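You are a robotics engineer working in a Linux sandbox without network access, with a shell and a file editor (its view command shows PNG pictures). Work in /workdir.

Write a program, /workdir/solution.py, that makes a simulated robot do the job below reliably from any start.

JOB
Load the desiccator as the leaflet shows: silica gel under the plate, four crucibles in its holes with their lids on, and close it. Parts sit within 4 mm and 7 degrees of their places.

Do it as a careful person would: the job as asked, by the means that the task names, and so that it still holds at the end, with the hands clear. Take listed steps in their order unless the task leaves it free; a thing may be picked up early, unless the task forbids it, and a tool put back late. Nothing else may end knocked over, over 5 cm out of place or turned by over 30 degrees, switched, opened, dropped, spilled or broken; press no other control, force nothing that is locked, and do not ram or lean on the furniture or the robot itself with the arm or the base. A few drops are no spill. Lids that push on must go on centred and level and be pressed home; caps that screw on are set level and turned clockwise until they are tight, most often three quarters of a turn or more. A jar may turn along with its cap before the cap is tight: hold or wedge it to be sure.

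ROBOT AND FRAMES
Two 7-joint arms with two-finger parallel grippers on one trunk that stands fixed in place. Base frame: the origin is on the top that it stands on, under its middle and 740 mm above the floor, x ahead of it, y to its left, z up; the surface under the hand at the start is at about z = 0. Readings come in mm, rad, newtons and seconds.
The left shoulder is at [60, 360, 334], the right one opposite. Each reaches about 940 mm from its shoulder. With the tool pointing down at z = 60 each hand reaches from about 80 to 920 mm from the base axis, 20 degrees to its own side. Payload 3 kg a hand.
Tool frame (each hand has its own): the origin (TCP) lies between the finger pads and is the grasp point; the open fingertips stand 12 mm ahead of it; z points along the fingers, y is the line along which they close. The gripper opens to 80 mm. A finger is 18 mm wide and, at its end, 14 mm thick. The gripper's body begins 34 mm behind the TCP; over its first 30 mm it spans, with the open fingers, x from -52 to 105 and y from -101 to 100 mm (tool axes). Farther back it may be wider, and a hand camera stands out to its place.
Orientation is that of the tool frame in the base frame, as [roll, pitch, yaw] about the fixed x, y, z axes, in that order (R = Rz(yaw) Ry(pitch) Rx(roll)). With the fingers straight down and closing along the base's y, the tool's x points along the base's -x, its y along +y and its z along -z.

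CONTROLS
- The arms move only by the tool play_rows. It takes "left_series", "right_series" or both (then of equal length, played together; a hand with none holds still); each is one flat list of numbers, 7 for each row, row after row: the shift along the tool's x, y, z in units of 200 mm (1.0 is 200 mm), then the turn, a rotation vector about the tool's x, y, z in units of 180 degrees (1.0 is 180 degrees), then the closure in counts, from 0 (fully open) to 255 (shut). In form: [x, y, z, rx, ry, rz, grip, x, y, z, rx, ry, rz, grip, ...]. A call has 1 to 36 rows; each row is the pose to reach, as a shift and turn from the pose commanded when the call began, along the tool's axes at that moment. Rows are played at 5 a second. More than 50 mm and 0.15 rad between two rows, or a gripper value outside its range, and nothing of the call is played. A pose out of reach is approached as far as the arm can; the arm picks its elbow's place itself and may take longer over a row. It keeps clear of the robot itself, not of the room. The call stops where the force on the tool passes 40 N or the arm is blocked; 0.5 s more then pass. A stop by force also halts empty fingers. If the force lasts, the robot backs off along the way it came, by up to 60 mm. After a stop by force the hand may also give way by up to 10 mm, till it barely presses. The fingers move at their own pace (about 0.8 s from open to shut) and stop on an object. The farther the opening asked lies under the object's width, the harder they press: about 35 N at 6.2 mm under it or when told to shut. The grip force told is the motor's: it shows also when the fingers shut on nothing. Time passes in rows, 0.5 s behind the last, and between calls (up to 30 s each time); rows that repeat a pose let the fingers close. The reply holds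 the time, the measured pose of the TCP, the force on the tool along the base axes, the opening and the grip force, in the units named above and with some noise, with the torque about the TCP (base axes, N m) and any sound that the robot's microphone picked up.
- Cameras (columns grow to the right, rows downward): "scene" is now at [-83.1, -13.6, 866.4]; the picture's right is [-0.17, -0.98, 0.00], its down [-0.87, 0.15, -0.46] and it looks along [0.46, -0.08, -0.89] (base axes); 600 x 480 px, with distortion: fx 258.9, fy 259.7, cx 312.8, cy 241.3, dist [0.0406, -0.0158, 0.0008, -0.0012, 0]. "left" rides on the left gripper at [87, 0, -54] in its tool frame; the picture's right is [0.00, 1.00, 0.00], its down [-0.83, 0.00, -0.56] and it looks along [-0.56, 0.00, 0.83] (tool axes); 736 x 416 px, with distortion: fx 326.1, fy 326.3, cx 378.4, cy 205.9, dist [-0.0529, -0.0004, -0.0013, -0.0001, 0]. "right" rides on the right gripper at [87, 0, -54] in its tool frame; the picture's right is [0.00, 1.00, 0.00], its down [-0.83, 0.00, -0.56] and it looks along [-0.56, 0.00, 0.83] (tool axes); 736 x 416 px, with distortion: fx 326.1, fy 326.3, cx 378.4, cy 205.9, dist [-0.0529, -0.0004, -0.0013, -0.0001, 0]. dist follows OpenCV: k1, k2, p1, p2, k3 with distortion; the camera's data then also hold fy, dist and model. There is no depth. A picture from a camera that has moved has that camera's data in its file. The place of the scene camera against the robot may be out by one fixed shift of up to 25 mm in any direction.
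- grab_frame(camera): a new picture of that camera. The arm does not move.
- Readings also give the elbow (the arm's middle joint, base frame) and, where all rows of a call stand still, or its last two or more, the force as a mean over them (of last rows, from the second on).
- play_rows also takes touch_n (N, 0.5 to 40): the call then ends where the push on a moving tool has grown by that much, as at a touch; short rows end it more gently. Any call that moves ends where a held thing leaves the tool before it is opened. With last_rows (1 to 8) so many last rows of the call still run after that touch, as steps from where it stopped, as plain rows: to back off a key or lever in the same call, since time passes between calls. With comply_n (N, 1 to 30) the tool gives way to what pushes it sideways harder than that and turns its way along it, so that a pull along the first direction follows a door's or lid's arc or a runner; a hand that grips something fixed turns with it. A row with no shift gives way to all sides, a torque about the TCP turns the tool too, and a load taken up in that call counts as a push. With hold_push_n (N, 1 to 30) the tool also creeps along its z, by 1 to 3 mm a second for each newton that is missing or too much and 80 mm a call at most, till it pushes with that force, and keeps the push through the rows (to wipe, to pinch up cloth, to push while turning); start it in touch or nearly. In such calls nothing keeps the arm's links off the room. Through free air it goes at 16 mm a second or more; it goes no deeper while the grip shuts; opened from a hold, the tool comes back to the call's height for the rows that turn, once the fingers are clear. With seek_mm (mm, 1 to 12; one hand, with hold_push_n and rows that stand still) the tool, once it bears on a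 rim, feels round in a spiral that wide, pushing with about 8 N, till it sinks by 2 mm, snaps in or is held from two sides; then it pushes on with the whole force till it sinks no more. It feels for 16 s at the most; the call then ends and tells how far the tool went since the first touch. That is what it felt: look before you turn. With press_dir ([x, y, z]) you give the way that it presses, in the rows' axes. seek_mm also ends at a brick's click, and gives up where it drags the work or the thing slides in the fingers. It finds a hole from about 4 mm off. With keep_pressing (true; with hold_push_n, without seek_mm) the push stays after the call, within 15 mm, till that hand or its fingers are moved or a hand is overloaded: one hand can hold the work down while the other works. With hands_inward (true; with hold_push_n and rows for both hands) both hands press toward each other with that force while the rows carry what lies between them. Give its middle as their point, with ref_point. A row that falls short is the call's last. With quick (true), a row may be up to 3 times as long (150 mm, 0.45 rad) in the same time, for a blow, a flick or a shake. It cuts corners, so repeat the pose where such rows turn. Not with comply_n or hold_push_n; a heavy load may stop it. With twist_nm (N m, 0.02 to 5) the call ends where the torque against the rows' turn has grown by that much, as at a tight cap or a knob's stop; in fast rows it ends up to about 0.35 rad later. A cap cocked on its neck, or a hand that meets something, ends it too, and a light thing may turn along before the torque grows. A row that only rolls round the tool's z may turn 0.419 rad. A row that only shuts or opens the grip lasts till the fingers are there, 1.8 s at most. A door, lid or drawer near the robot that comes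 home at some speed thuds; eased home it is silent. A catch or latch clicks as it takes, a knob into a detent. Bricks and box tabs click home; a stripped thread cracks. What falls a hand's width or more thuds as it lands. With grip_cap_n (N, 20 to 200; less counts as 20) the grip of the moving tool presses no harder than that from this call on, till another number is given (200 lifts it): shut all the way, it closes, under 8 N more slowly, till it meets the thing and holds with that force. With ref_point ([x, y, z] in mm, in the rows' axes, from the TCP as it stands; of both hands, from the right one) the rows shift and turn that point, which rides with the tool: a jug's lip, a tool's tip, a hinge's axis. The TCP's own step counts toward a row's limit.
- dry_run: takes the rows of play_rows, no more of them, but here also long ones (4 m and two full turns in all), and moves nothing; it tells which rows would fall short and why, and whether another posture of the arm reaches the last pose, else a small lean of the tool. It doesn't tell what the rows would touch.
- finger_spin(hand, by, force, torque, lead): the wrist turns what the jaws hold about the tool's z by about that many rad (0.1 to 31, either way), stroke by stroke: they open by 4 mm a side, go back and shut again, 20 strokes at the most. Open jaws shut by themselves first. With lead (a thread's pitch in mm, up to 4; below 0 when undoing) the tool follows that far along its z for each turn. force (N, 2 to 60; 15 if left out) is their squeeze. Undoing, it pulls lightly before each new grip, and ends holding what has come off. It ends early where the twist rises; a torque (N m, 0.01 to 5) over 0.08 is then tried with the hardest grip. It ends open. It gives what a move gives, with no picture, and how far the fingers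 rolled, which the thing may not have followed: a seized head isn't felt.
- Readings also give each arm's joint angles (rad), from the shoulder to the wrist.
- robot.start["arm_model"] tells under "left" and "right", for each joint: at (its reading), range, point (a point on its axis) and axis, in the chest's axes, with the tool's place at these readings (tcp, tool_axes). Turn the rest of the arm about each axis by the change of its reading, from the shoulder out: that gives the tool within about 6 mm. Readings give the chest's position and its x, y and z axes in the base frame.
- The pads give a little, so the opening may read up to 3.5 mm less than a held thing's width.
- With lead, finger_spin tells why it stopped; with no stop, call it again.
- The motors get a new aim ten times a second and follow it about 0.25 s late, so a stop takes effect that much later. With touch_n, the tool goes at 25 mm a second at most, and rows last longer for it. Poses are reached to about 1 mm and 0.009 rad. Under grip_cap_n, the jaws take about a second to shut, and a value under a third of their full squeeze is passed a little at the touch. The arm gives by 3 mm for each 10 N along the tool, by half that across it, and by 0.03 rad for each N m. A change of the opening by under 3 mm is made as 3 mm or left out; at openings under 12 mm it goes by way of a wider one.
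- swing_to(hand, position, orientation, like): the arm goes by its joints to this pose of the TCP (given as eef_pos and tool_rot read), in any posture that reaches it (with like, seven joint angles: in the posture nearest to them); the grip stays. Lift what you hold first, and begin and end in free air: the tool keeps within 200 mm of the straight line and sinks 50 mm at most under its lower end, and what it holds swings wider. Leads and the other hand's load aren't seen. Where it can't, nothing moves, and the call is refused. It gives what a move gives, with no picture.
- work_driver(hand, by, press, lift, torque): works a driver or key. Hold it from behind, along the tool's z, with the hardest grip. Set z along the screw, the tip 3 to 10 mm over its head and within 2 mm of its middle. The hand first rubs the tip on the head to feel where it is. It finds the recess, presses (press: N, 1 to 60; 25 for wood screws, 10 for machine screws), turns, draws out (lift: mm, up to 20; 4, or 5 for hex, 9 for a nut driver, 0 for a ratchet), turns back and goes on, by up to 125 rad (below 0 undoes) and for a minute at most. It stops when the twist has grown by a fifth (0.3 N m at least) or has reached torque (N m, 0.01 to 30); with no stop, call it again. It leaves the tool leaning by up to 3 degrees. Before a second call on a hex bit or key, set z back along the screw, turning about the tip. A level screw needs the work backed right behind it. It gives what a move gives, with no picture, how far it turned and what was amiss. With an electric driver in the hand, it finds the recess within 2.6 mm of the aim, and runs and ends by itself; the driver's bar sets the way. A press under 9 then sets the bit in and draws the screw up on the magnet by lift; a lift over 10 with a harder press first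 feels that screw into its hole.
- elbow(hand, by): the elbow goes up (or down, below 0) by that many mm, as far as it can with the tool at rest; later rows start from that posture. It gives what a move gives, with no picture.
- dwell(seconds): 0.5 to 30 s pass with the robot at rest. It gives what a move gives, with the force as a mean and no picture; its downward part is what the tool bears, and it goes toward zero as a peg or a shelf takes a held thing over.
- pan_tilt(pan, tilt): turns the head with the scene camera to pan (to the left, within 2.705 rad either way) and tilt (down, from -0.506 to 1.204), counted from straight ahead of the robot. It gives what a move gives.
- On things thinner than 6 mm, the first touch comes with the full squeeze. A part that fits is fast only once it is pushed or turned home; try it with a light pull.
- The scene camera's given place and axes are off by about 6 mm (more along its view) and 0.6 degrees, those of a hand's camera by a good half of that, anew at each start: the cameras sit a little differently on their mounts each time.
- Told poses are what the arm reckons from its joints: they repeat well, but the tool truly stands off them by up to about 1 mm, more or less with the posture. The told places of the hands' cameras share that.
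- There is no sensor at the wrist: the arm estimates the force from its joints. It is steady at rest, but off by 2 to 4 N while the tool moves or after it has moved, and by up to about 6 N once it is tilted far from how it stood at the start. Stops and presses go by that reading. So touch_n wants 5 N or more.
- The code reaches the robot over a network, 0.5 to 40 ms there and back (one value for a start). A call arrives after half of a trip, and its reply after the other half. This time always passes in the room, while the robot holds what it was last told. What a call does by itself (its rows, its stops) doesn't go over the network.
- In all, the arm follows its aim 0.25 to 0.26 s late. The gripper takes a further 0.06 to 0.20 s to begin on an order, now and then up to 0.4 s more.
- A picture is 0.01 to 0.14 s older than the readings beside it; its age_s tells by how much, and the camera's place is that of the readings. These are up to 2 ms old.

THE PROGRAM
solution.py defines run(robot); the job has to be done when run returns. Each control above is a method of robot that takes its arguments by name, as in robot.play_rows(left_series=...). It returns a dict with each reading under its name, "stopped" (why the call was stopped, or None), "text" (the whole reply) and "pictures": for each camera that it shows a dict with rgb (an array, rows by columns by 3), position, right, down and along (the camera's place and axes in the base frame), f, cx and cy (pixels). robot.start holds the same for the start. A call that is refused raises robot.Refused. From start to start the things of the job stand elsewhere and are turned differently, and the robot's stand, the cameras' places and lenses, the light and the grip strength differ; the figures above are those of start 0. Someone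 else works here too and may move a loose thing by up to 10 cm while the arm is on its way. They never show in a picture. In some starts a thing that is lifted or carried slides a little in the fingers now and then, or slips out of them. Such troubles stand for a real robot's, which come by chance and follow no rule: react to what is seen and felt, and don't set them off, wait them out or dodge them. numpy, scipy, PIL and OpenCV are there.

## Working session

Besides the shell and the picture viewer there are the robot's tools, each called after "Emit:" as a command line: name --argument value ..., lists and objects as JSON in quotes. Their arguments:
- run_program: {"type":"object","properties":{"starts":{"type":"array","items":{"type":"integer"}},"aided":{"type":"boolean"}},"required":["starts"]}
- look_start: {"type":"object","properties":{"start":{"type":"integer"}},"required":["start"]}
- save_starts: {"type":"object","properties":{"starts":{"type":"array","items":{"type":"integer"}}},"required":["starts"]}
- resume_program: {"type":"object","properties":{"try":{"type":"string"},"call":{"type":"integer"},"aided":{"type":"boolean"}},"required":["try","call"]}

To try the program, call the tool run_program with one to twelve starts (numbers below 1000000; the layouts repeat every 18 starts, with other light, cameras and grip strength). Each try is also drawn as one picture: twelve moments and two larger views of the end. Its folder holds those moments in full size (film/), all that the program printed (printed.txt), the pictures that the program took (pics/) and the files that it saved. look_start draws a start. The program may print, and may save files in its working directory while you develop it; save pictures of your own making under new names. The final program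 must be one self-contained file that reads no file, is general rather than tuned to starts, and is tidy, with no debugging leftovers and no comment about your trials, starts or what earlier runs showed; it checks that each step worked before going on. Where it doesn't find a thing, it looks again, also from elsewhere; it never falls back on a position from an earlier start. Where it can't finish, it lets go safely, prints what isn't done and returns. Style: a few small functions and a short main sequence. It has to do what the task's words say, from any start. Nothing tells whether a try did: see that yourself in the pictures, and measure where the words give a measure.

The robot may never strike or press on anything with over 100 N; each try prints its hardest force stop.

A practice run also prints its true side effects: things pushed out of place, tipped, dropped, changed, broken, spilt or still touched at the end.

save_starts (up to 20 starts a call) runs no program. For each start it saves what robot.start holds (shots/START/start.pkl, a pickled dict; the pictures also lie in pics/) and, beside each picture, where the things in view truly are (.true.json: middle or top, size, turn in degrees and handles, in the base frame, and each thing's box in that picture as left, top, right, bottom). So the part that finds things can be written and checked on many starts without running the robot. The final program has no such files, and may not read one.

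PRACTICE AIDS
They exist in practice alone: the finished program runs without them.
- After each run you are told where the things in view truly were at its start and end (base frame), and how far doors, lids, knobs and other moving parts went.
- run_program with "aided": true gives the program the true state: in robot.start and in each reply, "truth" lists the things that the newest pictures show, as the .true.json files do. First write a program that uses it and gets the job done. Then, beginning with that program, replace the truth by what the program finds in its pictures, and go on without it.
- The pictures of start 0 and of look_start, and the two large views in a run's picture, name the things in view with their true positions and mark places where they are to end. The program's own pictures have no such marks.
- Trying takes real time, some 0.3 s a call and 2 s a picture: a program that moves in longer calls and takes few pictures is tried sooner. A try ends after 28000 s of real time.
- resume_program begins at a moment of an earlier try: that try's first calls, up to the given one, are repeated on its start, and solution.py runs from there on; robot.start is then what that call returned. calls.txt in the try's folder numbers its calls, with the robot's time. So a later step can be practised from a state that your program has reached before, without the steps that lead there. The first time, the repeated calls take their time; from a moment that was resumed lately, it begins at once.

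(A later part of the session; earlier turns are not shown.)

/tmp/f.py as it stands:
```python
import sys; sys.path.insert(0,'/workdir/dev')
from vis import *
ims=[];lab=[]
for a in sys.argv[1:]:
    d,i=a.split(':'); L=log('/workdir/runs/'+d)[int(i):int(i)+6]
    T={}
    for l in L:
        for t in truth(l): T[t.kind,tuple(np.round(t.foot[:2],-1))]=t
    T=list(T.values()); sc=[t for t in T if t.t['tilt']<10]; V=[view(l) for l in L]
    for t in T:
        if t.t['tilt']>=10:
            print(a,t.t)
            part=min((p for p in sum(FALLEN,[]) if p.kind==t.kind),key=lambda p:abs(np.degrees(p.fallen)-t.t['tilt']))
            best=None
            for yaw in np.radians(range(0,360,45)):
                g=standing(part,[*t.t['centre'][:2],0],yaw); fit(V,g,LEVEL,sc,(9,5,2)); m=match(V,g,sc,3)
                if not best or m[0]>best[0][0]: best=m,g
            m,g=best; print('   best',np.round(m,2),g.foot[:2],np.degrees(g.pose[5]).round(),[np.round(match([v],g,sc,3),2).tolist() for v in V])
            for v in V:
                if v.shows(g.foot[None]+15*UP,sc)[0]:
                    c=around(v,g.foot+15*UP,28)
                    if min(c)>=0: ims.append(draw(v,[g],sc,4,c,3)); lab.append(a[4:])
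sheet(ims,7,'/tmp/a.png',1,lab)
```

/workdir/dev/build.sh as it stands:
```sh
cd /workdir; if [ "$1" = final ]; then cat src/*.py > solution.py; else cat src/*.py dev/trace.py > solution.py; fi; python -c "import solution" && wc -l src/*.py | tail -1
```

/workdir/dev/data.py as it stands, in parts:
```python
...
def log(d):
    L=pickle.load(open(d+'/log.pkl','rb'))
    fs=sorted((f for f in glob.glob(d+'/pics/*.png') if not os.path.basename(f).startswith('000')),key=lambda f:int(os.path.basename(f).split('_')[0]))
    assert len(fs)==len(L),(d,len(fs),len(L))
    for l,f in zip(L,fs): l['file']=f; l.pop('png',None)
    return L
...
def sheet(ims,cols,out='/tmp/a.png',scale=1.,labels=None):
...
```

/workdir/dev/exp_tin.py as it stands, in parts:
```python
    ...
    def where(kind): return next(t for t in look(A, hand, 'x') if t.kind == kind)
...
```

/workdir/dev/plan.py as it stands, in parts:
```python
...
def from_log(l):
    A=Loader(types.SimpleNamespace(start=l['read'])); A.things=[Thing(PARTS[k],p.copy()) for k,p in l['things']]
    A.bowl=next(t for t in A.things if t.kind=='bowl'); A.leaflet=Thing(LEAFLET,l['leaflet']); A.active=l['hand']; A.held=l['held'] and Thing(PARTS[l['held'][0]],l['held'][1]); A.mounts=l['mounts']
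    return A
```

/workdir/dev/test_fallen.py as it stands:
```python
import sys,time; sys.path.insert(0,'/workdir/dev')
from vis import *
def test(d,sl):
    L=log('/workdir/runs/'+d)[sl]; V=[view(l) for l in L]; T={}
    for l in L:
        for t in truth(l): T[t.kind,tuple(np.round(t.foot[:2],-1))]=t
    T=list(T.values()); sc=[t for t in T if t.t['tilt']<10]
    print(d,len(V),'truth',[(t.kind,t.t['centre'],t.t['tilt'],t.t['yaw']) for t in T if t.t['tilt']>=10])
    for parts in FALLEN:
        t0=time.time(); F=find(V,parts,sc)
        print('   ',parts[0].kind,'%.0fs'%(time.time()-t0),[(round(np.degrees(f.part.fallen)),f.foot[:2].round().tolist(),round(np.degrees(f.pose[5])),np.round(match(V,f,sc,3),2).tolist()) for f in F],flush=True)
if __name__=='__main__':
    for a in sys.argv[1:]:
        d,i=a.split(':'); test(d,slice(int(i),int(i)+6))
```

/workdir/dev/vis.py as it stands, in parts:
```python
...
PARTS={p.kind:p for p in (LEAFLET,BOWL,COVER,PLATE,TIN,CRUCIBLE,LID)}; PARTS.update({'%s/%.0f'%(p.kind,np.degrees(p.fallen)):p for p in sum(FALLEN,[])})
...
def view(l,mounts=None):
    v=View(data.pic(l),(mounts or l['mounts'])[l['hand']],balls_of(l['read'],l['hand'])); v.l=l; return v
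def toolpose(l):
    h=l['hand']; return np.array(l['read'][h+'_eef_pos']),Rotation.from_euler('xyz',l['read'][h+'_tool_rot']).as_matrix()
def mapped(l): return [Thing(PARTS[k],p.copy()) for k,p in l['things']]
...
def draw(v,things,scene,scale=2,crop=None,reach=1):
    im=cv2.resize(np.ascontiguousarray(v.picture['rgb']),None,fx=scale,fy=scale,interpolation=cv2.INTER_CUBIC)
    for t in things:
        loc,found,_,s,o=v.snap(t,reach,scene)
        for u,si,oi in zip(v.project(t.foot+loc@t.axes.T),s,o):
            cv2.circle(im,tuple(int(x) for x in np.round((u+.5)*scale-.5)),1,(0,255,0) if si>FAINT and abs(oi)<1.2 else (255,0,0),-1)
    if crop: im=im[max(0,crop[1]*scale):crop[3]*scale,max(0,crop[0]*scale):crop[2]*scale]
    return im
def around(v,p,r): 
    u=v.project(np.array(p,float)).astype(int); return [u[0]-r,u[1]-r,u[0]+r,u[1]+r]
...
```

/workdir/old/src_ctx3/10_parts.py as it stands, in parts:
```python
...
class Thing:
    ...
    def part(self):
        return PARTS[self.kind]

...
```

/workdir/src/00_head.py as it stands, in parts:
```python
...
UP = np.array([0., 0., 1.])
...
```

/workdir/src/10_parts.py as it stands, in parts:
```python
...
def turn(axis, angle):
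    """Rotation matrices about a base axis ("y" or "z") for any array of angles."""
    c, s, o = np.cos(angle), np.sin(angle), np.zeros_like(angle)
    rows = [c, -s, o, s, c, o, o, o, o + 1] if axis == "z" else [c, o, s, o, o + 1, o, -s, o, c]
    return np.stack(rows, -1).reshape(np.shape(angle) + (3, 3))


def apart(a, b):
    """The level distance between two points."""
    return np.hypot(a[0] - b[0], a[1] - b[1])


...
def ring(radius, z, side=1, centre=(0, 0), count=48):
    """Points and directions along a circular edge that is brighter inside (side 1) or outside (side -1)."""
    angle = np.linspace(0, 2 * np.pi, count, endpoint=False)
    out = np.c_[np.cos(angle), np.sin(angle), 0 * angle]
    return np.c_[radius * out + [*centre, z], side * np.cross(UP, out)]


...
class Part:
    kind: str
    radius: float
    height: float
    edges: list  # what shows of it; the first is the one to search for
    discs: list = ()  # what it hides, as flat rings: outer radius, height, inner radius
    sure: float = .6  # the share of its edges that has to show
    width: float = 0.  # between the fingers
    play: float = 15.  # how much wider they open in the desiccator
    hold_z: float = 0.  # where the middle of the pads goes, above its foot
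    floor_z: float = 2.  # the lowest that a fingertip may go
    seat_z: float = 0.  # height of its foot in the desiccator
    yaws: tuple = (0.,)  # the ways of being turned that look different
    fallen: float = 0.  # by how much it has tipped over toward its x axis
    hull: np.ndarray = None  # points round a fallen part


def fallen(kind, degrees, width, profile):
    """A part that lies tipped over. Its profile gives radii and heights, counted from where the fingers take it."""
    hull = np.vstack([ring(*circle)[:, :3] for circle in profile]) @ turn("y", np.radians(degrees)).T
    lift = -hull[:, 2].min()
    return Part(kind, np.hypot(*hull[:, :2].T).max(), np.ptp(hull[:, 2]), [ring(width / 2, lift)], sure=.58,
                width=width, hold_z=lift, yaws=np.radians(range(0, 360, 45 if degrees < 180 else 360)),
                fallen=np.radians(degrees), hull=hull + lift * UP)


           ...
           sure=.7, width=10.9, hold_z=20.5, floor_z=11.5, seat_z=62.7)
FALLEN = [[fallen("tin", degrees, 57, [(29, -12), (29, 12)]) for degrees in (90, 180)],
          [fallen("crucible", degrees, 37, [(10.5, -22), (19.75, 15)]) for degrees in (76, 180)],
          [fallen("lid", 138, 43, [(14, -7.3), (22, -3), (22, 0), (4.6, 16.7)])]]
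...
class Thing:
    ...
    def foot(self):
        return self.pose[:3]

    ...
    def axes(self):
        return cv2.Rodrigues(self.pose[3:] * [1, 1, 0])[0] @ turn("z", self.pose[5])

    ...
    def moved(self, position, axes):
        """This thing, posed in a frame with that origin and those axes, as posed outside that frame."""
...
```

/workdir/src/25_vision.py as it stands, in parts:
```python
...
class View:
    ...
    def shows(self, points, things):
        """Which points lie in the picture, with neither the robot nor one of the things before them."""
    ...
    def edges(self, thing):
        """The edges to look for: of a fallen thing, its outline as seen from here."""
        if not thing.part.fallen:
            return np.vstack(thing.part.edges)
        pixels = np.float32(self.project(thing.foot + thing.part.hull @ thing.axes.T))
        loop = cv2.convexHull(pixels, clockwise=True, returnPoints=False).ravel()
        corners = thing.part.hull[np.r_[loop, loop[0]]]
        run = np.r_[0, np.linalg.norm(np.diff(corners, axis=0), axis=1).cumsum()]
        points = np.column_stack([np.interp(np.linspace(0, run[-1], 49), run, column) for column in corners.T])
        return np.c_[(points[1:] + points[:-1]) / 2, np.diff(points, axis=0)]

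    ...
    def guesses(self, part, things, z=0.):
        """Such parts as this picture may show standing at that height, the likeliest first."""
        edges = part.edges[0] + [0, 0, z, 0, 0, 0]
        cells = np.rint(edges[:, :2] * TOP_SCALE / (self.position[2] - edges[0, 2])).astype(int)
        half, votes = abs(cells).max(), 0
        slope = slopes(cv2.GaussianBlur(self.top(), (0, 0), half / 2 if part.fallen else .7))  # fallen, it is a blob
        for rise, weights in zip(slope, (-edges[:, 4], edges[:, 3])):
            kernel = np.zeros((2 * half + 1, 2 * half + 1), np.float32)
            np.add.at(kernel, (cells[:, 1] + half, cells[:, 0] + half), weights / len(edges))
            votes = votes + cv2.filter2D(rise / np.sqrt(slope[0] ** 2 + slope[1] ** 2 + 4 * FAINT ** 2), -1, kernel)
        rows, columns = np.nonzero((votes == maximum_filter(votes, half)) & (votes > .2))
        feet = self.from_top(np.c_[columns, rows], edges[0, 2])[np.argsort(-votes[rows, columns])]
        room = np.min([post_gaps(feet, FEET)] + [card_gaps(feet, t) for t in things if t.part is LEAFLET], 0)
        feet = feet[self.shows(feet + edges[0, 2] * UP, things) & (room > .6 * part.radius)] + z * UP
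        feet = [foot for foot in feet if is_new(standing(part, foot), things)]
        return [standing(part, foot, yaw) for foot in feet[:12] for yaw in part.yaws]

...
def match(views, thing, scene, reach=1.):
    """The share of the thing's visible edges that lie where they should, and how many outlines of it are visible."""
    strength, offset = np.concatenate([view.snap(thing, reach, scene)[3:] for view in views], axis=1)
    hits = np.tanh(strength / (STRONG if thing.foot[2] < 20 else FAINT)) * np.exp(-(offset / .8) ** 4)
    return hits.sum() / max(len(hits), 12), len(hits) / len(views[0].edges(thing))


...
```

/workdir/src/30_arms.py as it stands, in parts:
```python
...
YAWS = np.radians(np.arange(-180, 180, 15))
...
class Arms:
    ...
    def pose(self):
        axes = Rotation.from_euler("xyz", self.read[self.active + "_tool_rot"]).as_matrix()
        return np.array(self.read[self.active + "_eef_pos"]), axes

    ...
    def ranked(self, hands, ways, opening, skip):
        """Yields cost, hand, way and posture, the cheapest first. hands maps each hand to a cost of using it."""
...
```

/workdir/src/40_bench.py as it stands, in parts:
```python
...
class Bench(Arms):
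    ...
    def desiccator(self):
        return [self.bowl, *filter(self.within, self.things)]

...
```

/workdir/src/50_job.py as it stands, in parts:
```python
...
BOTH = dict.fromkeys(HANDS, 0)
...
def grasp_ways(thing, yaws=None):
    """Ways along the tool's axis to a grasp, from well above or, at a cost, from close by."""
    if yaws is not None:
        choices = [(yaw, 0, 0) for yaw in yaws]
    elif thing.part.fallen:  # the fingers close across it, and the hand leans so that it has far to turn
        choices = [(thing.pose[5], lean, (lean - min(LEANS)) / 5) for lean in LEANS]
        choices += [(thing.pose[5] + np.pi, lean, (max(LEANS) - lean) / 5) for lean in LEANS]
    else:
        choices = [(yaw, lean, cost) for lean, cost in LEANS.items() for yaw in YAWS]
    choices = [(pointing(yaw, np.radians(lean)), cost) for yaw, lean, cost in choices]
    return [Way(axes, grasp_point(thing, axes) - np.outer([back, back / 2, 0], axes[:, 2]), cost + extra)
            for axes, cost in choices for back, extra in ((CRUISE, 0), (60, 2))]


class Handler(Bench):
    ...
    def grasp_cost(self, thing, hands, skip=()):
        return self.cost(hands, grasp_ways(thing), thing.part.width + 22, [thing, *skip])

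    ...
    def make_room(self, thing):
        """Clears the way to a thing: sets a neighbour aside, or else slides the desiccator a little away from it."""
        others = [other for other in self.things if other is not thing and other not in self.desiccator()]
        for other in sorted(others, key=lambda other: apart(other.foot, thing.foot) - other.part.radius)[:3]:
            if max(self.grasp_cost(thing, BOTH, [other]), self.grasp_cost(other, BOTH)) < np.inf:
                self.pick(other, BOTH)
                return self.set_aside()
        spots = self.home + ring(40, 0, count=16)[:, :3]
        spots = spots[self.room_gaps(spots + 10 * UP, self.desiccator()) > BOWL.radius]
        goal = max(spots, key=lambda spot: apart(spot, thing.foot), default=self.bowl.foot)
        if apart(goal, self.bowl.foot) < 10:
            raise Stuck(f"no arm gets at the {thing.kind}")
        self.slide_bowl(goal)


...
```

```bash
cd /workdir && python /tmp/f.py 023_start5:16 023_start11:20 023_start14:20 023_start7:20 | cut -c1-220; python dev/test_fallen.py 023_start5:16 023_start11:20 023_start14:20 023_start7:20 | cut -c1-250
```

```text
023_start5:16 {'name': 'silica gel tin', 'centre': [404.0, 410.0, 29.0], 'size': [58.0, 58.0, 23.0], 'yaw': -1.0, 'tilt': 90, 'foot_top_z': [-12.0, 70.0]}
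   best [0.35 3.65] [399.68 407.43] 89.0 [[0.0, 0.0], [0.49, 0.65], [0.0, 0.0], [0.37, 1.0], [0.19, 1.0], [0.38, 1.0]]
023_start5:16 {'name': 'crucible', 'centre': [240.0, 29.0, 15.0], 'size': [39.0, 39.0, 37.0], 'yaw': 66.0, 'tilt': 76, 'foot_top_z': [-10.0, 40.0]}
   best [0.61 3.52] [239.94  25.85] 269.0 [[0.0, 0.0], [0.71, 0.52], [0.58, 1.0], [0.0, 0.0], [0.69, 1.0], [0.5, 1.0]]
023_start11:20 {'name': 'silica gel tin', 'centre': [274.0, 409.0, 29.0], 'size': [58.0, 58.0, 23.0], 'yaw': -179.0, 'tilt': 90, 'foot_top_z': [-10.0, 68.0]}
   best [0.53 2.77] [274.07 408.36] 90.0 [[0.0, 0.0], [0.47, 1.0], [0.47, 1.0], [0.0, 0.0], [0.71, 0.58], [0.39, 0.19]]
023_start11:20 {'name': 'crucible', 'centre': [260.0, 221.0, 15.0], 'size': [39.0, 39.0, 37.0], 'yaw': -32.0, 'tilt': 76, 'foot_top_z': [-16.0, 46.0]}
   best [0.76 4.  ] [261.4 223.4] 47.0 [[0.0, 0.0], [0.95, 1.0], [0.99, 1.0], [0.0, 0.0], [0.48, 1.0], [0.62, 1.0]]
023_start14:20 {'name': 'silica gel tin', 'centre': [485.0, 279.0, 29.0], 'size': [58.0, 58.0, 23.0], 'yaw': -40.0, 'tilt': 90, 'foot_top_z': [-6.0, 64.0]}
   best [0.37 4.  ] [483.1 280.2] 49.0 [[0.37, 1.0], [0.35, 1.0], [0.28, 1.0], [0.0, 0.0], [0.5, 1.0], [0.0, 0.0]]
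023_start14:20 {'name': 'crucible', 'centre': [265.0, 200.0, 15.0], 'size': [39.0, 39.0, 37.0], 'yaw': 81.0, 'tilt': 76, 'foot_top_z': [-15.0, 46.0]}
   best [0.79 4.  ] [267.74 200.5 ] -1.0 [[0.0, 0.0], [0.94, 1.0], [0.99, 1.0], [0.0, 0.0], [0.55, 1.0], [0.69, 1.0]]
023_start14:20 {'name': 'crucible lid', 'centre': [581.0, 91.0, 12.0], 'size': [44.0, 44.0, 24.0], 'yaw': -125.0, 'tilt': 138, 'foot_top_z': [-18.0, 41.0]}
   best [0.79 5.69] [579.63  93.72] 290.0 [[0.98, 1.0], [0.98, 1.0], [0.96, 0.69], [0.72, 1.0], [0.7, 1.0], [0.47, 1.0]]
023_start5 6 truth [('tin', [404.0, 410.0, 29.0], 90, -1.0), ('crucible', [240.0, 29.0, 15.0], 76, 66.0)]
    tin 1s []
    crucible 3s [(76, [239.0, 25.0], 271, [0.61, 3.52])]
    lid 3s []
023_start11 6 truth [('tin', [274.0, 409.0, 29.0], 90, -179.0), ('crucible', [260.0, 221.0, 15.0], 76, -32.0)]
    tin 2s []
    crucible 3s [(76, [261.0, 223.0], 47, [0.76, 4.0])]
    lid 3s []
023_start14 6 truth [('tin', [485.0, 279.0, 29.0], 90, -40.0), ('crucible', [265.0, 200.0, 15.0], 76, 81.0), ('lid', [581.0, 91.0, 12.0], 138, -125.0)]
    tin 2s []
    crucible 4s [(76, [268.0, 200.0], -1, [0.79, 4.0])]
    lid 5s [(138, [580.0, 94.0], 291, [0.8, 5.69])]
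023_start7 6 truth []
    tin 2s []
    crucible 5s [(76, [601.0, -337.0], 270, [0.88, 3.06])]
    lid 6s []
```

View /tmp/a.png

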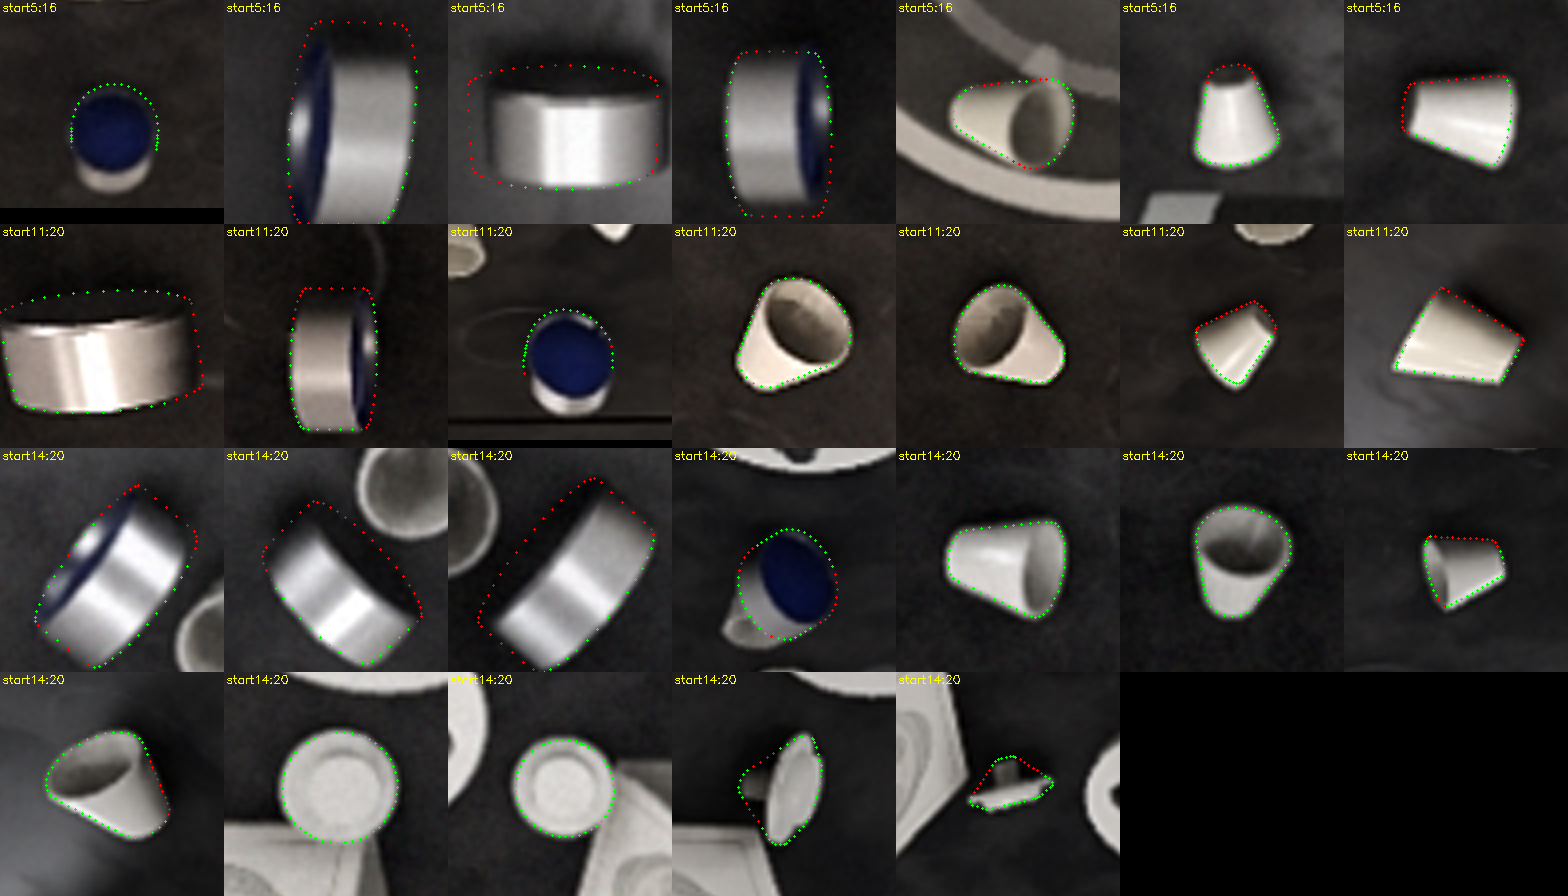

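```bash
cd /workdir && python - <<'E'
p='src/10_parts.py'; s=open(p).read()
old=s[s.index('def fallen('):s.index('HOLES = ')]
new='''def fallen(kind, degrees, width, profile, edges=()):
    """A part that lies tipped over. Its profile gives radii and heights, counted from where the fingers take it."""
    tip = turn("y", np.radians(degrees))
    hull = np.vstack([ring(*circle)[:, :3] for circle in profile]) @ tip.T
    lift = -hull[:, 2].min() * UP
    return Part(kind, np.hypot(*hull[:, :2].T).max(), np.ptp(hull[:, 2]),
                [np.c_[edge[:, :3] @ tip.T + lift, edge[:, 3:] @ tip.T] for edge in edges],
                sure=.55, width=width, hold_z=lift[2], fallen=np.radians(degrees), hull=hull + lift,
                yaws=np.radians(range(0, 360, 45 if degrees < 180 else 360)))


'''
s=s.replace(old,new)
old=s[s.index('FALLEN = '):s.index('          [fallen("crucible"')]
new='''FALLEN = [[fallen("tin", 90, 57, [(29, -12), (29, 12)], [ring(29, -12)[16:33], ring(29, 12, -1)[16:33]]),
           fallen("tin", 180, 57, [(29, -12), (29, 12)], [ring(29, -12, -1)])],  # it only shines where it faces up
'''
s=s.replace(old,new)
s=s.replace("edges: list  # what shows of it; the first is the one to search for","edges: list  # what shows of it, the first being the one to search for; without any, its outline does")
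open(p,'w').write(s)
p='src/25_vision.py'; s=open(p).read()
s=s.replace('''        """The edges to look for: of a fallen thing, its outline as seen from here."""
        if not thing.part.fallen:''','''        """The part's edges, or else its outline as seen from here."""
        if thing.part.edges:''')
s=s.replace("edges = part.edges[0] + [0, 0, z, 0, 0, 0]","edges = ring(19, (part.hold_z + part.height) / 2) if part.fallen else part.edges[0] + [0, 0, z, 0, 0, 0]")
open(p,'w').write(s)
E
python dev/test_fallen.py 023_start5:16 023_start11:20 023_start14:20 023_start7:20 020_start14:52 020_start14:29 020_start7:29 020_start11:31 020_start11:54  | cut -c1-250| grep -v '\[\]$';python /tmp/f.py 023_start5:16 023_start11:20 023_start14:20 | grep -A1 tin | cut -c1-220
```

```text
023_start5 6 truth [('tin', [404.0, 410.0, 29.0], 90, -1.0), ('crucible', [240.0, 29.0, 15.0], 76, 66.0)]
    tin 2s [(90, [400.0, 408.0], 269, [0.61, 3.06])]
    crucible 3s [(76, [240.0, 26.0], 270, [0.61, 3.52])]
023_start11 6 truth [('tin', [274.0, 409.0, 29.0], 90, -179.0), ('crucible', [260.0, 221.0, 15.0], 76, -32.0)]
    tin 2s [(90, [274.0, 409.0], 270, [0.79, 2.03])]
    crucible 3s [(76, [261.0, 223.0], 47, [0.76, 4.0])]
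023_start14 6 truth [('tin', [485.0, 279.0, 29.0], 90, -40.0), ('crucible', [265.0, 200.0, 15.0], 76, 81.0), ('lid', [581.0, 91.0, 12.0], 138, -125.0)]
    tin 3s [(90, [484.0, 279.0], 50, [0.77, 4.0])]
    crucible 3s [(76, [268.0, 200.0], -1, [0.79, 4.0])]
    lid 4s [(138, [580.0, 94.0], 291, [0.8, 5.69])]
    tin 2s [(180, [523.0, 262.0], 21, [0.75, 4.46])]
    crucible 4s [(76, [601.0, -337.0], 270, [0.88, 3.06])]
020_start14 6 truth [('crucible', [262.0, 160.0, 15.0], 76, 112.0), ('crucible', [273.0, 93.0, 15.0], 76, -69.0)]
    crucible 3s [(76, [275.0, 93.0], 4, [0.83, 3.0]), (76, [258.0, 160.0], 180, [0.67, 3.0])]
020_start14 6 truth [('crucible', [262.0, 160.0, 15.0], 76, 112.0), ('crucible', [309.0, 14.0, 15.0], 76, 178.0)]
    crucible 3s [(76, [306.0, 17.0], 121, [0.75, 3.08]), (76, [258.0, 160.0], 180, [0.67, 3.0])]
020_start7 6 truth [('crucible', [612.0, -334.0, 15.0], 76, -27.0), ('crucible', [504.0, 102.0, 15.0], 76, -146.0)]
    crucible 7s [(76, [503.0, 107.0], 122, [0.88, 5.29]), (76, [616.0, -335.0], 304, [0.8, 3.79])]
020_start11 6 truth [('crucible', [377.0, 288.0, 15.0], 76, 113.0), ('crucible', [498.0, 281.0, 15.0], 76, 88.0)]
    crucible 5s [(76, [501.0, 281.0], 0, [0.79, 4.08]), (76, [379.0, 290.0], 30, [0.79, 4.79])]
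020_start11 6 truth [('crucible', [240.0, 208.0, 19.0], 180, -86.0), ('crucible', [498.0, 281.0, 15.0], 76, 88.0)]
    crucible 5s [(180, [239.0, 209.0], 17, [0.89, 3.48]), (76, [501.0, 281.0], 0, [0.8, 4.08])]
023_start5:16 {'name': 'silica gel tin', 'centre': [404.0, 410.0, 29.0], 'size': [58.0, 58.0, 23.0], 'yaw': -1.0, 'tilt': 90, 'foot_top_z': [-12.0, 70.0]}
   best [0.65 3.06] [408.38 407.44] 88.0 [[0.0, 0.0], [0.0, 0.06], [0.0, 0.0], [0.65, 1.0], [0.65, 1.0], [0.7, 1.0]]
--
023_start11:20 {'name': 'silica gel tin', 'centre': [274.0, 409.0, 29.0], 'size': [58.0, 58.0, 23.0], 'yaw': -179.0, 'tilt': 90, 'foot_top_z': [-10.0, 68.0]}
   best [0.79 2.03] [274.47 408.58] 270.0 [[0.0, 0.0], [0.82, 1.0], [0.78, 1.0], [0.0, 0.0], [0.0, 0.03], [0.0, 0.0]]
--
023_start14:20 {'name': 'silica gel tin', 'centre': [485.0, 279.0, 29.0], 'size': [58.0, 58.0, 23.0], 'yaw': -40.0, 'tilt': 90, 'foot_top_z': [-6.0, 64.0]}
   best [0.77 4.  ] [483.56 279.29] 50.0 [[0.74, 1.0], [0.85, 1.0], [0.8, 1.0], [0.0, 0.0], [0.7, 1.0], [0.0, 0.0]]
```

```bash
cd /workdir && bash dev/build.sh; for s in 5 7 11 14; do tail -1 runs/023_start$s/calls.txt; done; python - <<'E'
import sys; sys.path.insert(0,'/workdir/dev')
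from vis import *
L=log('/workdir/runs/023_start7'); print([len(l['truth']) for l in L])
E
```

```text
 1126 total
173 306.4 s swing_to
209 359.6 s swing_to
209 354.0 s swing_to
211 362.4 s swing_to
[12, 12, 12, 12, 12, 12, 13, 13, 13, 13, 13, 13, 13, 13, 0, 0, 0, 0, 0, 0, 0, 0, 0, 0, 0, 0, 0, 0, 0, 0, 0, 0, 0, 0, 0, 0, 0, 0, 0, 0]
```

View /workdir/runs/023_start7/film.png

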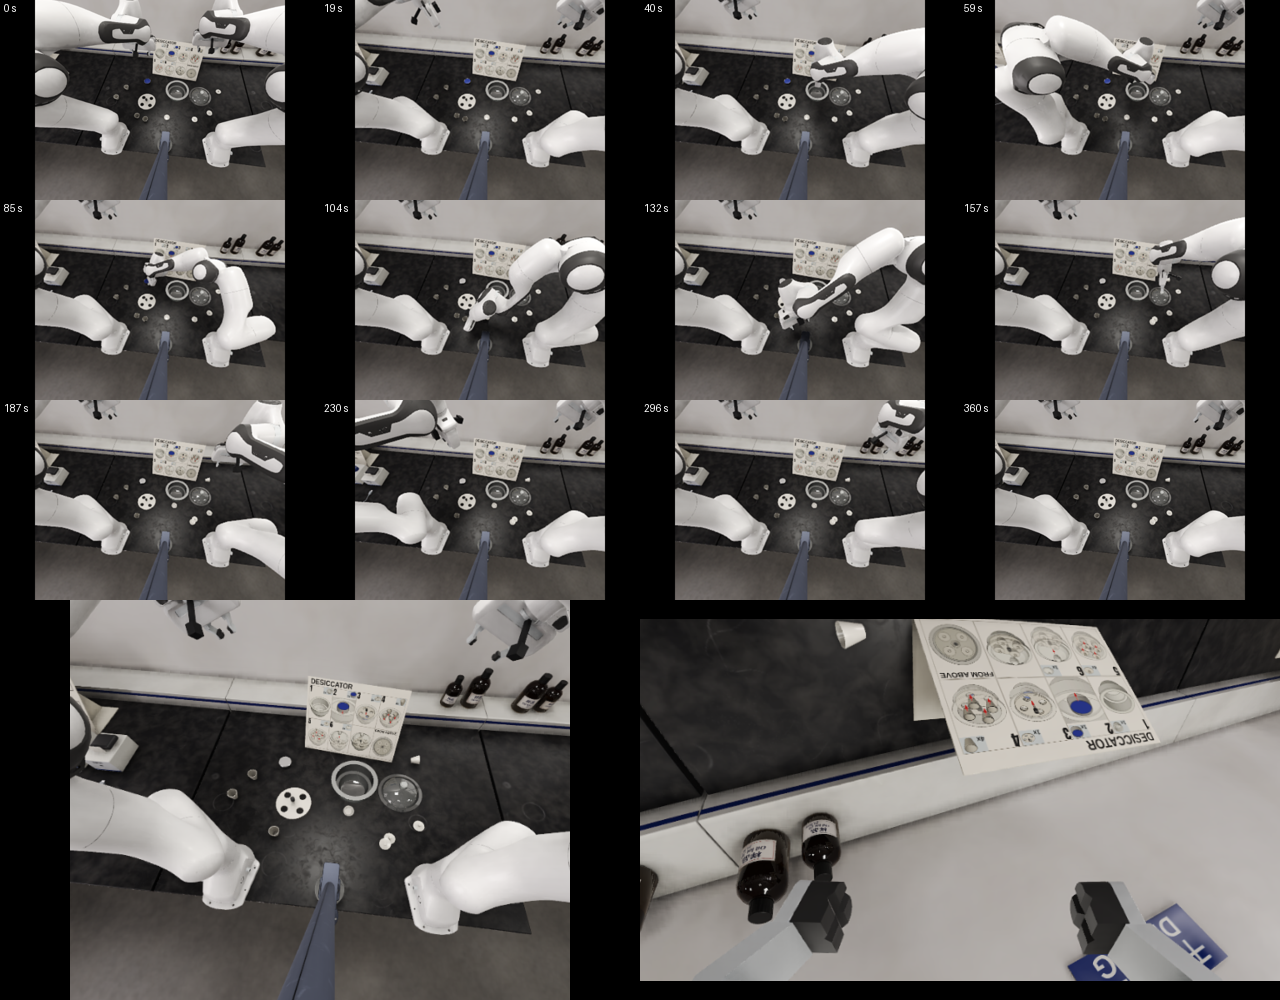

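Emit:
resume_program --try "runs/023_start14" --call 211 --aided true

```text
start 14: the program ran to its end; ended at 924 s after 399 calls; force stops 0; side effects: none; picture: runs/024_start14/film.png
truly, at the start (base frame, mm): glass desiccator middle [370.0, -154.0, 46.0], turned 5.0 degrees; silica gel tin middle [141.0, 63.0, 12.0], turned -46.0 degrees; porcelain plate middle [468.0, 117.0, 24.0], turned 127.0 degrees; crucible middle [505.0, 322.0, 19.0], turned -126.0 degrees; crucible middle [203.0, -39.0, 19.0], turned 69.0 degrees; crucible lid middle [190.0, -136.0, 12.0], turned 99.0 degrees; crucible middle [230.0, 142.0, 19.0], turned -153.0 degrees; crucible lid middle [158.0, -230.0, 12.0], turned -64.0 degrees; crucible middle [262.0, 39.0, 19.0], turned -34.0 degrees; crucible lid middle [257.0, -511.0, 12.0], turned -90.0 degrees; desiccator lid middle [410.0, -406.0, 38.0], turned 93.0 degrees; leaflet middle [697.0, -116.0, 133.0], turned -91.0 degrees
truly, at the end (base frame, mm): glass desiccator middle [343.0, -183.0, 46.0], turned 6.0 degrees; porcelain plate middle [344.0, -182.0, 66.0], turned 91.0 degrees; crucible middle [377.0, -148.0, 50.0], turned 8.0 degrees; crucible lid middle [310.0, -148.0, 75.0], turned 30.0 degrees; crucible middle [310.0, -149.0, 51.0], turned -75.0 degrees; crucible lid middle [378.0, -214.0, 75.0], turned -154.0 degrees; crucible middle [311.0, -215.0, 51.0], turned -103.0 degrees; crucible lid middle [581.0, 91.0, 12.0], turned -125.0 degrees; crucible lid middle [377.0, -147.0, 75.0], turned 86.0 degrees; desiccator lid middle [410.0, -406.0, 38.0], turned 93.0 degrees
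Stopped: no arm gets at the lid. Not in place: lid, cover.
```

```bash
cd /workdir; for d in runs/024_*; do echo $d; cut -c1-420 $d/out.txt; done
```

```text
runs/024_start14
mounts [-2.8  3.2  1.1 -0.2  0.5  0.1] [ 0.7  2.6  3.3 -0.   0.  -0.1]
survey t420 12 pic 11 call 49 ti(483,279) FALLEN90 yaw 230 cr(267,199) FALLEN76 yaw -1 li(579,93) FALLEN138 yaw 294 [('silica gel tin', [485.0, 279.0, 29.0], 90, -40.0), ('crucible', [265.0, 200.0, 15.0], 76, 81.0), ('crucible lid', [581.0, 91.0, 12.0], 138, -125.0)]
pick tin/90 [483.9 278.2   0. ] l lean -0 w56.5 t454
   lower tin dz 0.5  held [-3.9 -0.4 34.3] [1.5 0.4] (array([-3. , -0.5,  1.5]), 34)
survey t491 12 pic 20 call 91 cr(267,200) FALLEN76 yaw -2 li(579,93) FALLEN138 yaw 290 [('crucible', [265.0, 200.0, 15.0], 76, 81.0), ('crucible lid', [581.0, 91.0, 12.0], 138, -125.0)]
pick tin [359.6 322.1   0. ] r lean -0 w56.5 t516
   lower tin dz 28.4  held [-0.6 -0.4 26.8] [ 0.4 -0.1] (array([0.5, 0.5, 0. ]), 0)
   sits 0 tin [1.1 0.1 0. ] tilt 0 true [1. 0.] 0 pic 24
pick plate [468. 117.   0.] r lean 0 w17.5 t543
   lower plate dz 0.6  held [-0.1  0.1 42.3] [-0.   0.2] (array([0.7, 0.5, 0.5]), 0)
   sits 1 plate [-0.2  0.3  0. ] tilt 0 true [0. 0.] 0 pic 28
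pick crucible [262.2  39.3   0. ] r lean 0 w38.5 t566
   lower crucible dz 0.1  held [ 0.  -0.3 34.8] [0.3 0.1] (array([ 0.6, -0.1,  0. ]), 0)
   sits 2 crucible [-0.1  0.1  0. ] tilt 0 true [ 0.4 -0.1] 0 pic 32
pick crucible [505.  320.9   0. ] l lean 0 w38.2 t597
   lower crucible dz 0.6  held [ 0.5 -0.1 34.5] [0.1 0.2] (array([ 1.2,  0.5, -0.1]), 0)
   sits 3 crucible [-0. -0.  0.] tilt 0 true [ 0.1 -0.6] 1 pic 36
pick crucible [202.4 -40.4   0. ] l lean 0 w37.8 t627
   lower crucible dz 0.2  held [-0.4 -0.  34.1] [ 1.2 -0.6] (array([ 1.3, -0.2, -0.4]), 1)
   sits 4 crucible [ 0.1 -0.1  0. ] tilt 0 true [ 0.1 -0.4] 1 pic 40
pick crucible/76 [267.8 199.5   0. ] l lean 27 w35.2 t662
   lower crucible dz 0.1  held [ 8.1  0.1 16.3] [-24.9   0.1] (array([ 0.4, -0.5, -5.2]), 1)
survey t700 12 pic 49 call 239 li(579,93) FALLEN138 yaw 292 [('crucible lid', [581.0, 91.0, 12.0], 138, -125.0)]
pick crucible [415.2  40.    0. ] l lean -0 w37.5 t722
   lower crucible dz 0.2  held [-0.2  0.  34.1] [0.9 0.3] (array([ 0.7, -1.2,  0.3]), 0)
   sits 5 crucible [-0.1 -0.1  0. ] tilt 0 true [ 0.5 -0. ] 0 pic 53
!! close_in lid [496.3 456.5   0. ] None pic 58
!! close_in lid [428.2 454.2   0. ] None pic 59
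pick lid [429.2 455.2   0. ] l lean 0 w10.8 t762
   lower lid dz 0.1  held [-0.   0.4 23.4] [ 2.4 -0.3] (array([0.3, 0.1, 0. ]), 1)
   sits 6 lid [0.4 0.1 0. ] tilt 0 true [1. 0.] 0 pic 63
pick lid [ 256.1 -511.     0. ] r lean -30 w10.8 t796
   lower lid dz 1.0  held [-12.6  -0.3  22.3] [29.1  0.1] (array([ 0.9, -1.1, -0.3]), 1)
pick lid [399.6  39.8   0. ] l lean -0 w10.8 t824
   lower lid dz 0.4  held [ 0.   0.2 23.3] [ 1.8 -0.1] (array([-0.1,  1.8, -0.4]), 0)
   sits 7 lid [-0.   0.7  0. ] tilt 0 true [1. 2.] 0 pic 70
pick lid [ 188.9 -438.2    0. ] r lean -45 w10.8 t854
   lower lid dz 0.7  held [-16.9  -0.1  18.3] [39.4 -0.1] (array([ 1.4, -1.5, -0.5]), 0)
pick lid [400.3  39.3   0. ] l lean -0 w10.8 t883
   lower lid dz -0.1  held [-0.1 -0.1 24.9] [ 0.7 -0.1] (array([-0.7, -0.1,  1.2]), 0)
   sits 8 lid [-0.1  0.7  0. ] tilt 0 true [0. 1.] 1 pic 77
!! slid [ 342. -185.    0.] [ 342.5 -183.9    0. ] (array([-0.5, -0.9,  0. ]), 0)
!! made room lid [579.7  93.8   0. ]
!! Stuck no arm gets at the lid load/fetch/make_room:lid [ 285.2 -248.7  211.2] t916 pic 79 call 396
END placed 9 t924 real 540 cpu 52 {'play_rows': 245, 'swing_to': 191, 'dry_run': 4, 'pic': 50} pics 80
```

```bash
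cd /workdir && python - <<'E'
p='src/50_job.py'; s=open(p).read()
old=s[s.index("    elif thing.part.fallen:  # the fingers"):s.index("    else:\n        choices = [(yaw, lean, cost)")]
new='''    elif thing.part.fallen:  # the fingers close about across it, and the hand leans so that it has far to turn
        skews = abs(np.sin(YAWS) * np.sin(thing.part.fallen))
        choices = [(thing.pose[5] + yaw, lean, 25 * skew + abs(lean - (min if abs(yaw) < 1.5 else max)(LEANS)) / 5)
                   for lean in LEANS for yaw, skew in zip(YAWS + .01, skews) if skew < .5]
'''
new='''    elif thing.part.fallen:  # the fingers close about across it, and the hand leans so that it has far to turn
        skews = abs(np.sin(YAWS) * np.sin(thing.part.fallen))
        leans = np.where(np.cos(YAWS) > 0, min(LEANS), max(LEANS))
        choices = [(thing.pose[5] + yaw, lean, 25 * skew + abs(lean - best) / 5) for lean in LEANS
                   for yaw, skew, best in zip(YAWS, skews, leans) if skew < .5 and abs(np.cos(yaw)) > .1]
'''
s=s.replace(old,new)
s=s.replace("        if apart(goal, self.bowl.foot) < 10:\n","        if apart(goal, self.bowl.foot) < 10 or self.grasp_cost(thing, BOTH, self.desiccator()) == np.inf:\n")
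open(p,'w').write(s)
E
bash dev/build.sh; python - <<'E'
import sys; sys.path.insert(0,'/workdir/dev')
from plan import *
import data
l=data.log('/workdir/runs/024_start14')[77]; A=from_log(l)
t=[t for t in A.things if t.part.fallen][0]
for r,_ in zip(A.ranked(BOTH,grasp_ways(t),65,[t]),range(3)): print(r[0],r[1],np.degrees(np.arctan2(-r[2].axes[1,0],-r[2].axes[0,0])-t.pose[5])%360,np.degrees(np.arcsin(-r[2].axes[2,0])))
print(t.pose,A.leaflet.pose)
E
```

```text
 1128 total
25.00506850583975 left 195.0 -29.99999999999998
25.138545052725018 right 195.0 -29.99999999999998
25.6325193923634 right 210.0 -29.99999999999998
[579.7  93.8   0.    0.    0.    5.1] [ 603.5 -113.1    0.     0.     0.     6.3]
```

Emit:
resume_program --try "runs/023_start7" --call 209 --aided true

```text
start 7: the program ran to its end; ended at 1641 s after 859 calls; force stops 0; side effects: none; picture: runs/025_start7/film.png
truly, at the start (base frame, mm): glass desiccator middle [414.0, -58.0, 46.0], turned 178.0 degrees; silica gel tin middle [525.0, 215.0, 12.0], turned 62.0 degrees; porcelain plate middle [327.0, 187.0, 24.0], turned 89.0 degrees; crucible middle [166.0, 167.0, 19.0], turned 84.0 degrees; crucible lid middle [205.0, 5.0, 12.0], turned -134.0 degrees; crucible middle [331.0, 441.0, 19.0], turned -135.0 degrees; crucible lid middle [488.0, -424.0, 12.0], turned -83.0 degrees; crucible middle [186.0, 234.0, 19.0], turned -136.0 degrees; crucible lid middle [211.0, -213.0, 12.0], turned -157.0 degrees; crucible middle [435.0, 384.0, 19.0], turned -79.0 degrees; crucible lid middle [276.0, -331.0, 12.0], turned -149.0 degrees; desiccator lid middle [426.0, -263.0, 38.0], turned 90.0 degrees; leaflet middle [704.0, -33.0, 133.0], turned -96.0 degrees
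truly, at the end (base frame, mm): glass desiccator middle [452.0, -55.0, 46.0], turned 178.0 degrees; porcelain plate middle [452.0, -53.0, 66.0], turned 1.0 degrees; crucible middle [419.0, -20.0, 50.0], turned 143.0 degrees; crucible lid middle [419.0, -20.0, 75.0], turned 150.0 degrees; crucible lid middle [420.0, -86.0, 75.0], turned -91.0 degrees; crucible lid middle [487.0, -86.0, 75.0], turned -152.0 degrees; crucible lid middle [484.0, -19.0, 75.0], turned 78.0 degrees; desiccator lid middle [453.0, -55.0, 130.0], turned 90.0 degrees
The desiccator is loaded and closed.
```

```bash
cd /workdir; for d in runs/025_*; do echo $d; grep -v '^   ' $d/out.txt | cut -c1-320 ; done
```

```text
runs/025_start7
mounts [-0.5  1.8 -5.4 -0.3  0.3  0.2] [ 3.1  0.8  5.  -0.1 -0.1 -0.1]
survey t418 12 pic 11 call 49 ti(523,261) FALLEN180 yaw 20 cr(601,-336) FALLEN76 yaw 270 li(846,598) FALLEN138 yaw 110 li(189,-197) FALLEN138 yaw 319 []
pick tin/180 [526.9 260.2   0. ] l lean 27 w56.6 t455
survey t495 12 pic 20 call 96 ti(225,-8) FALLEN90 yaw 240 cr(601,-336) FALLEN76 yaw 270 li(311,-44) FALLEN138 yaw -14 li(190,-196) FALLEN138 yaw -37 [('silica gel tin', [225.0, -12.0, 29.0], 90, -28.0), ('crucible', [599.0, -335.0, 15.0], 76, -59.0), ('crucible lid', [185.0, -194.0, 16.0], 24, 13.0), ('crucible lid', [
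pick tin/90 [224.9 -10.8   0. ] l lean 27 w56.6 t533
survey t580 12 pic 29 call 146 ti(520,148) FALLEN180 yaw -10 cr(601,-336) FALLEN76 yaw 270 li(311,-44) FALLEN138 yaw 344 li(190,-196) FALLEN138 yaw -38 []
pick tin/180 [523.7 146.6   0. ] r lean 27 w56.9 t611
survey t648 12 pic 38 call 188 ti(198,16) FALLEN90 yaw 272 cr(601,-336) FALLEN76 yaw 270 li(311,-44) FALLEN138 yaw 344 li(190,-196) FALLEN138 yaw 321 [('silica gel tin', [199.0, 17.0, 29.0], 90, 0.0), ('crucible', [599.0, -335.0, 15.0], 76, -59.0), ('crucible lid', [185.0, -194.0, 16.0], 24, 13.0), ('crucible lid', [31
pick tin/90 [199.3  16.7   0. ] l lean 27 w56.6 t678
survey t841 11 pic 61 call 294 cr(601,-337) FALLEN76 yaw 270 li(310,-45) FALLEN138 yaw -19 [('crucible', [599.0, -335.0, 15.0], 76, -59.0), ('crucible lid', [185.0, -194.0, 16.0], 24, 13.0), ('crucible lid', [312.0, -47.0, 12.0], 138, -158.0)]
pick tin [519.5 150.2   0. ] l lean 0 w56.9 t887
pick plate [328.3 188.3   0. ] r lean -0 w17.2 t919
pick crucible [187.7 234.9   0. ] r lean -0 w37.4 t945
pick crucible [435.1 385.    0. ] l lean 0 w37.8 t977
pick crucible/76 [ 600.5 -337.2    0. ] r lean 27 w35.5 t1008
survey t1048 12 pic 86 call 425 li(311,-44) FALLEN138 yaw -14 li(846,599) FALLEN138 yaw 109 [('crucible lid', [185.0, -194.0, 16.0], 24, 13.0), ('crucible lid', [312.0, -47.0, 12.0], 138, -158.0)]
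pick crucible [470.4 132.6   0. ] l lean -0 w38.2 t1067
pick crucible [330.8 441.9   0. ] l lean 0 w38.6 t1100
pick lid [ 212.2 -213.3    0. ] l lean 0 w10.9 t1139
pick lid [ 277.5 -330.6    0. ] l lean 0 w10.9 t1172
!! slid [453.7 -53.1   0. ] [453.9 -53.5   0. ] (array([1.9, 1.5, 0. ]), 0)
!! made room lid [311.1 -44.7   0. ]
pick lid/138 [310.9 -45.7   0. ] l lean -45 w42.1 t1225
survey t1265 12 pic 116 call 571 li(272,42) FALLEN138 yaw 22 [('crucible lid', [273.0, 42.0, 12.0], 138, -76.0)]
pick lid [ 180.8 -194.3    0. ] l lean 0 w10.9 t1289
!! close_in lid [271.  42.   0.] None pic 122
!! close_in lid [271.  42.   0.] None pic 123
!! close_in lid [271.  42.   0.] None pic 124
pick lid/138 [270.6  41.9   0. ] l lean 0 w42.5 t1336
survey t1371 12 pic 133 call 656 li(280,39) FALLEN138 yaw 38 [('crucible lid', [280.0, 40.0, 12.0], 138, -69.0)]
pick lid/138 [278.9  38.7   0. ] l lean -15 w42.5 t1393
survey t1431 12 pic 142 call 699 li(320,94) FALLEN138 yaw -26 [('crucible lid', [322.0, 93.0, 12.0], 138, -71.0)]
pick lid/138 [319.9  94.8   0. ] l lean -15 w42.5 t1454
survey t1495 12 pic 151 call 746 li(374,108) FALLEN138 yaw 189 [('crucible lid', [372.0, 106.0, 12.0], 139, -119.0)]
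!! close_in lid [374.9 108.5   0. ] None pic 152
!! close_in lid [375.6 108.2   0. ] touch pic 154
pick lid/138 [375.  107.6   0. ] r lean -45 w42.5 t1534
survey t1576 12 pic 163 call 808  []
pick lid [315.8 123.9   0. ] l lean 0 w10.9 t1591
pick cover [ 426.9 -261.7    0. ] l lean -0 w33.5 t1626
END placed 11 t1641 real 1265 cpu 283 {'play_rows': 335, 'swing_to': 531, 'dry_run': 11, 'pic': 107} pics 175
```

```bash
cd /workdir && grep -A1 'lid/138' runs/025_start7/out.txt | cut -c1-200; python - <<'E'
import sys; sys.path.insert(0,'/workdir/dev')
from vis import *
L=log('/workdir/runs/025_start7'); ims=[];lab=[]
th=[t for t in mapped(L[12]) if t.foot[0]>800][0]
for l in L[:6]:
    v=view(l)
    if v.shows(th.foot[None],[])[0]:
        c=np.maximum(around(v,th.foot,60),0); ims.append(draw(v,[th],[],3,list(c),3)); lab.append('fp'); print(match([v],th,[],3))
for i,l in enumerate(L):
    if l['held'] and '/138' in l['held'][0]:
        v=view(l); h=Thing(PARTS[l['held'][0]],l['held'][1]).moved(*toolpose(l)); ims.append(draw(v,[h],[],2,around(v,toolpose(l)[0],90))); lab.append(i)
sheet(ims,4,'/tmp/a.png',1,lab)
E
```

```text
pick lid/138 [310.9 -45.7   0. ] l lean -45 w42.1 t1225
   lower lid dz -0.0  held [-11.6  -0.3  16.6] [40.4 -0.3] (array([-0.2, -1.2, -4.3]), 128)
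--
pick lid/138 [270.6  41.9   0. ] l lean 0 w42.5 t1336
   lower lid dz 0.9  held [-0.6 -0.9 19. ] [-0.1  0.4] (array([ 3.8, -1. , -4.3]), 111)
--
pick lid/138 [278.9  38.7   0. ] l lean -15 w42.5 t1393
   lower lid dz 0.5  held [-6.6 -0.1 21.2] [13.5  0.4] (array([-4.9,  0.5, -3.1]), 97)
--
pick lid/138 [319.9  94.8   0. ] l lean -15 w42.5 t1454
   lower lid dz 0.6  held [-3.5 -0.2 17.5] [14.7  0.4] (array([ 3.9, -0.9, -2.5]), 97)
--
pick lid/138 [375.  107.6   0. ] r lean -45 w42.5 t1534
   lower lid dz 0.3  held [-10.8   0.6  13.8] [40.5 -0.3] (array([ 4.8, -0.8, -1.3]), 71)
(np.float64(0.3386468739451847), 1.0)
```

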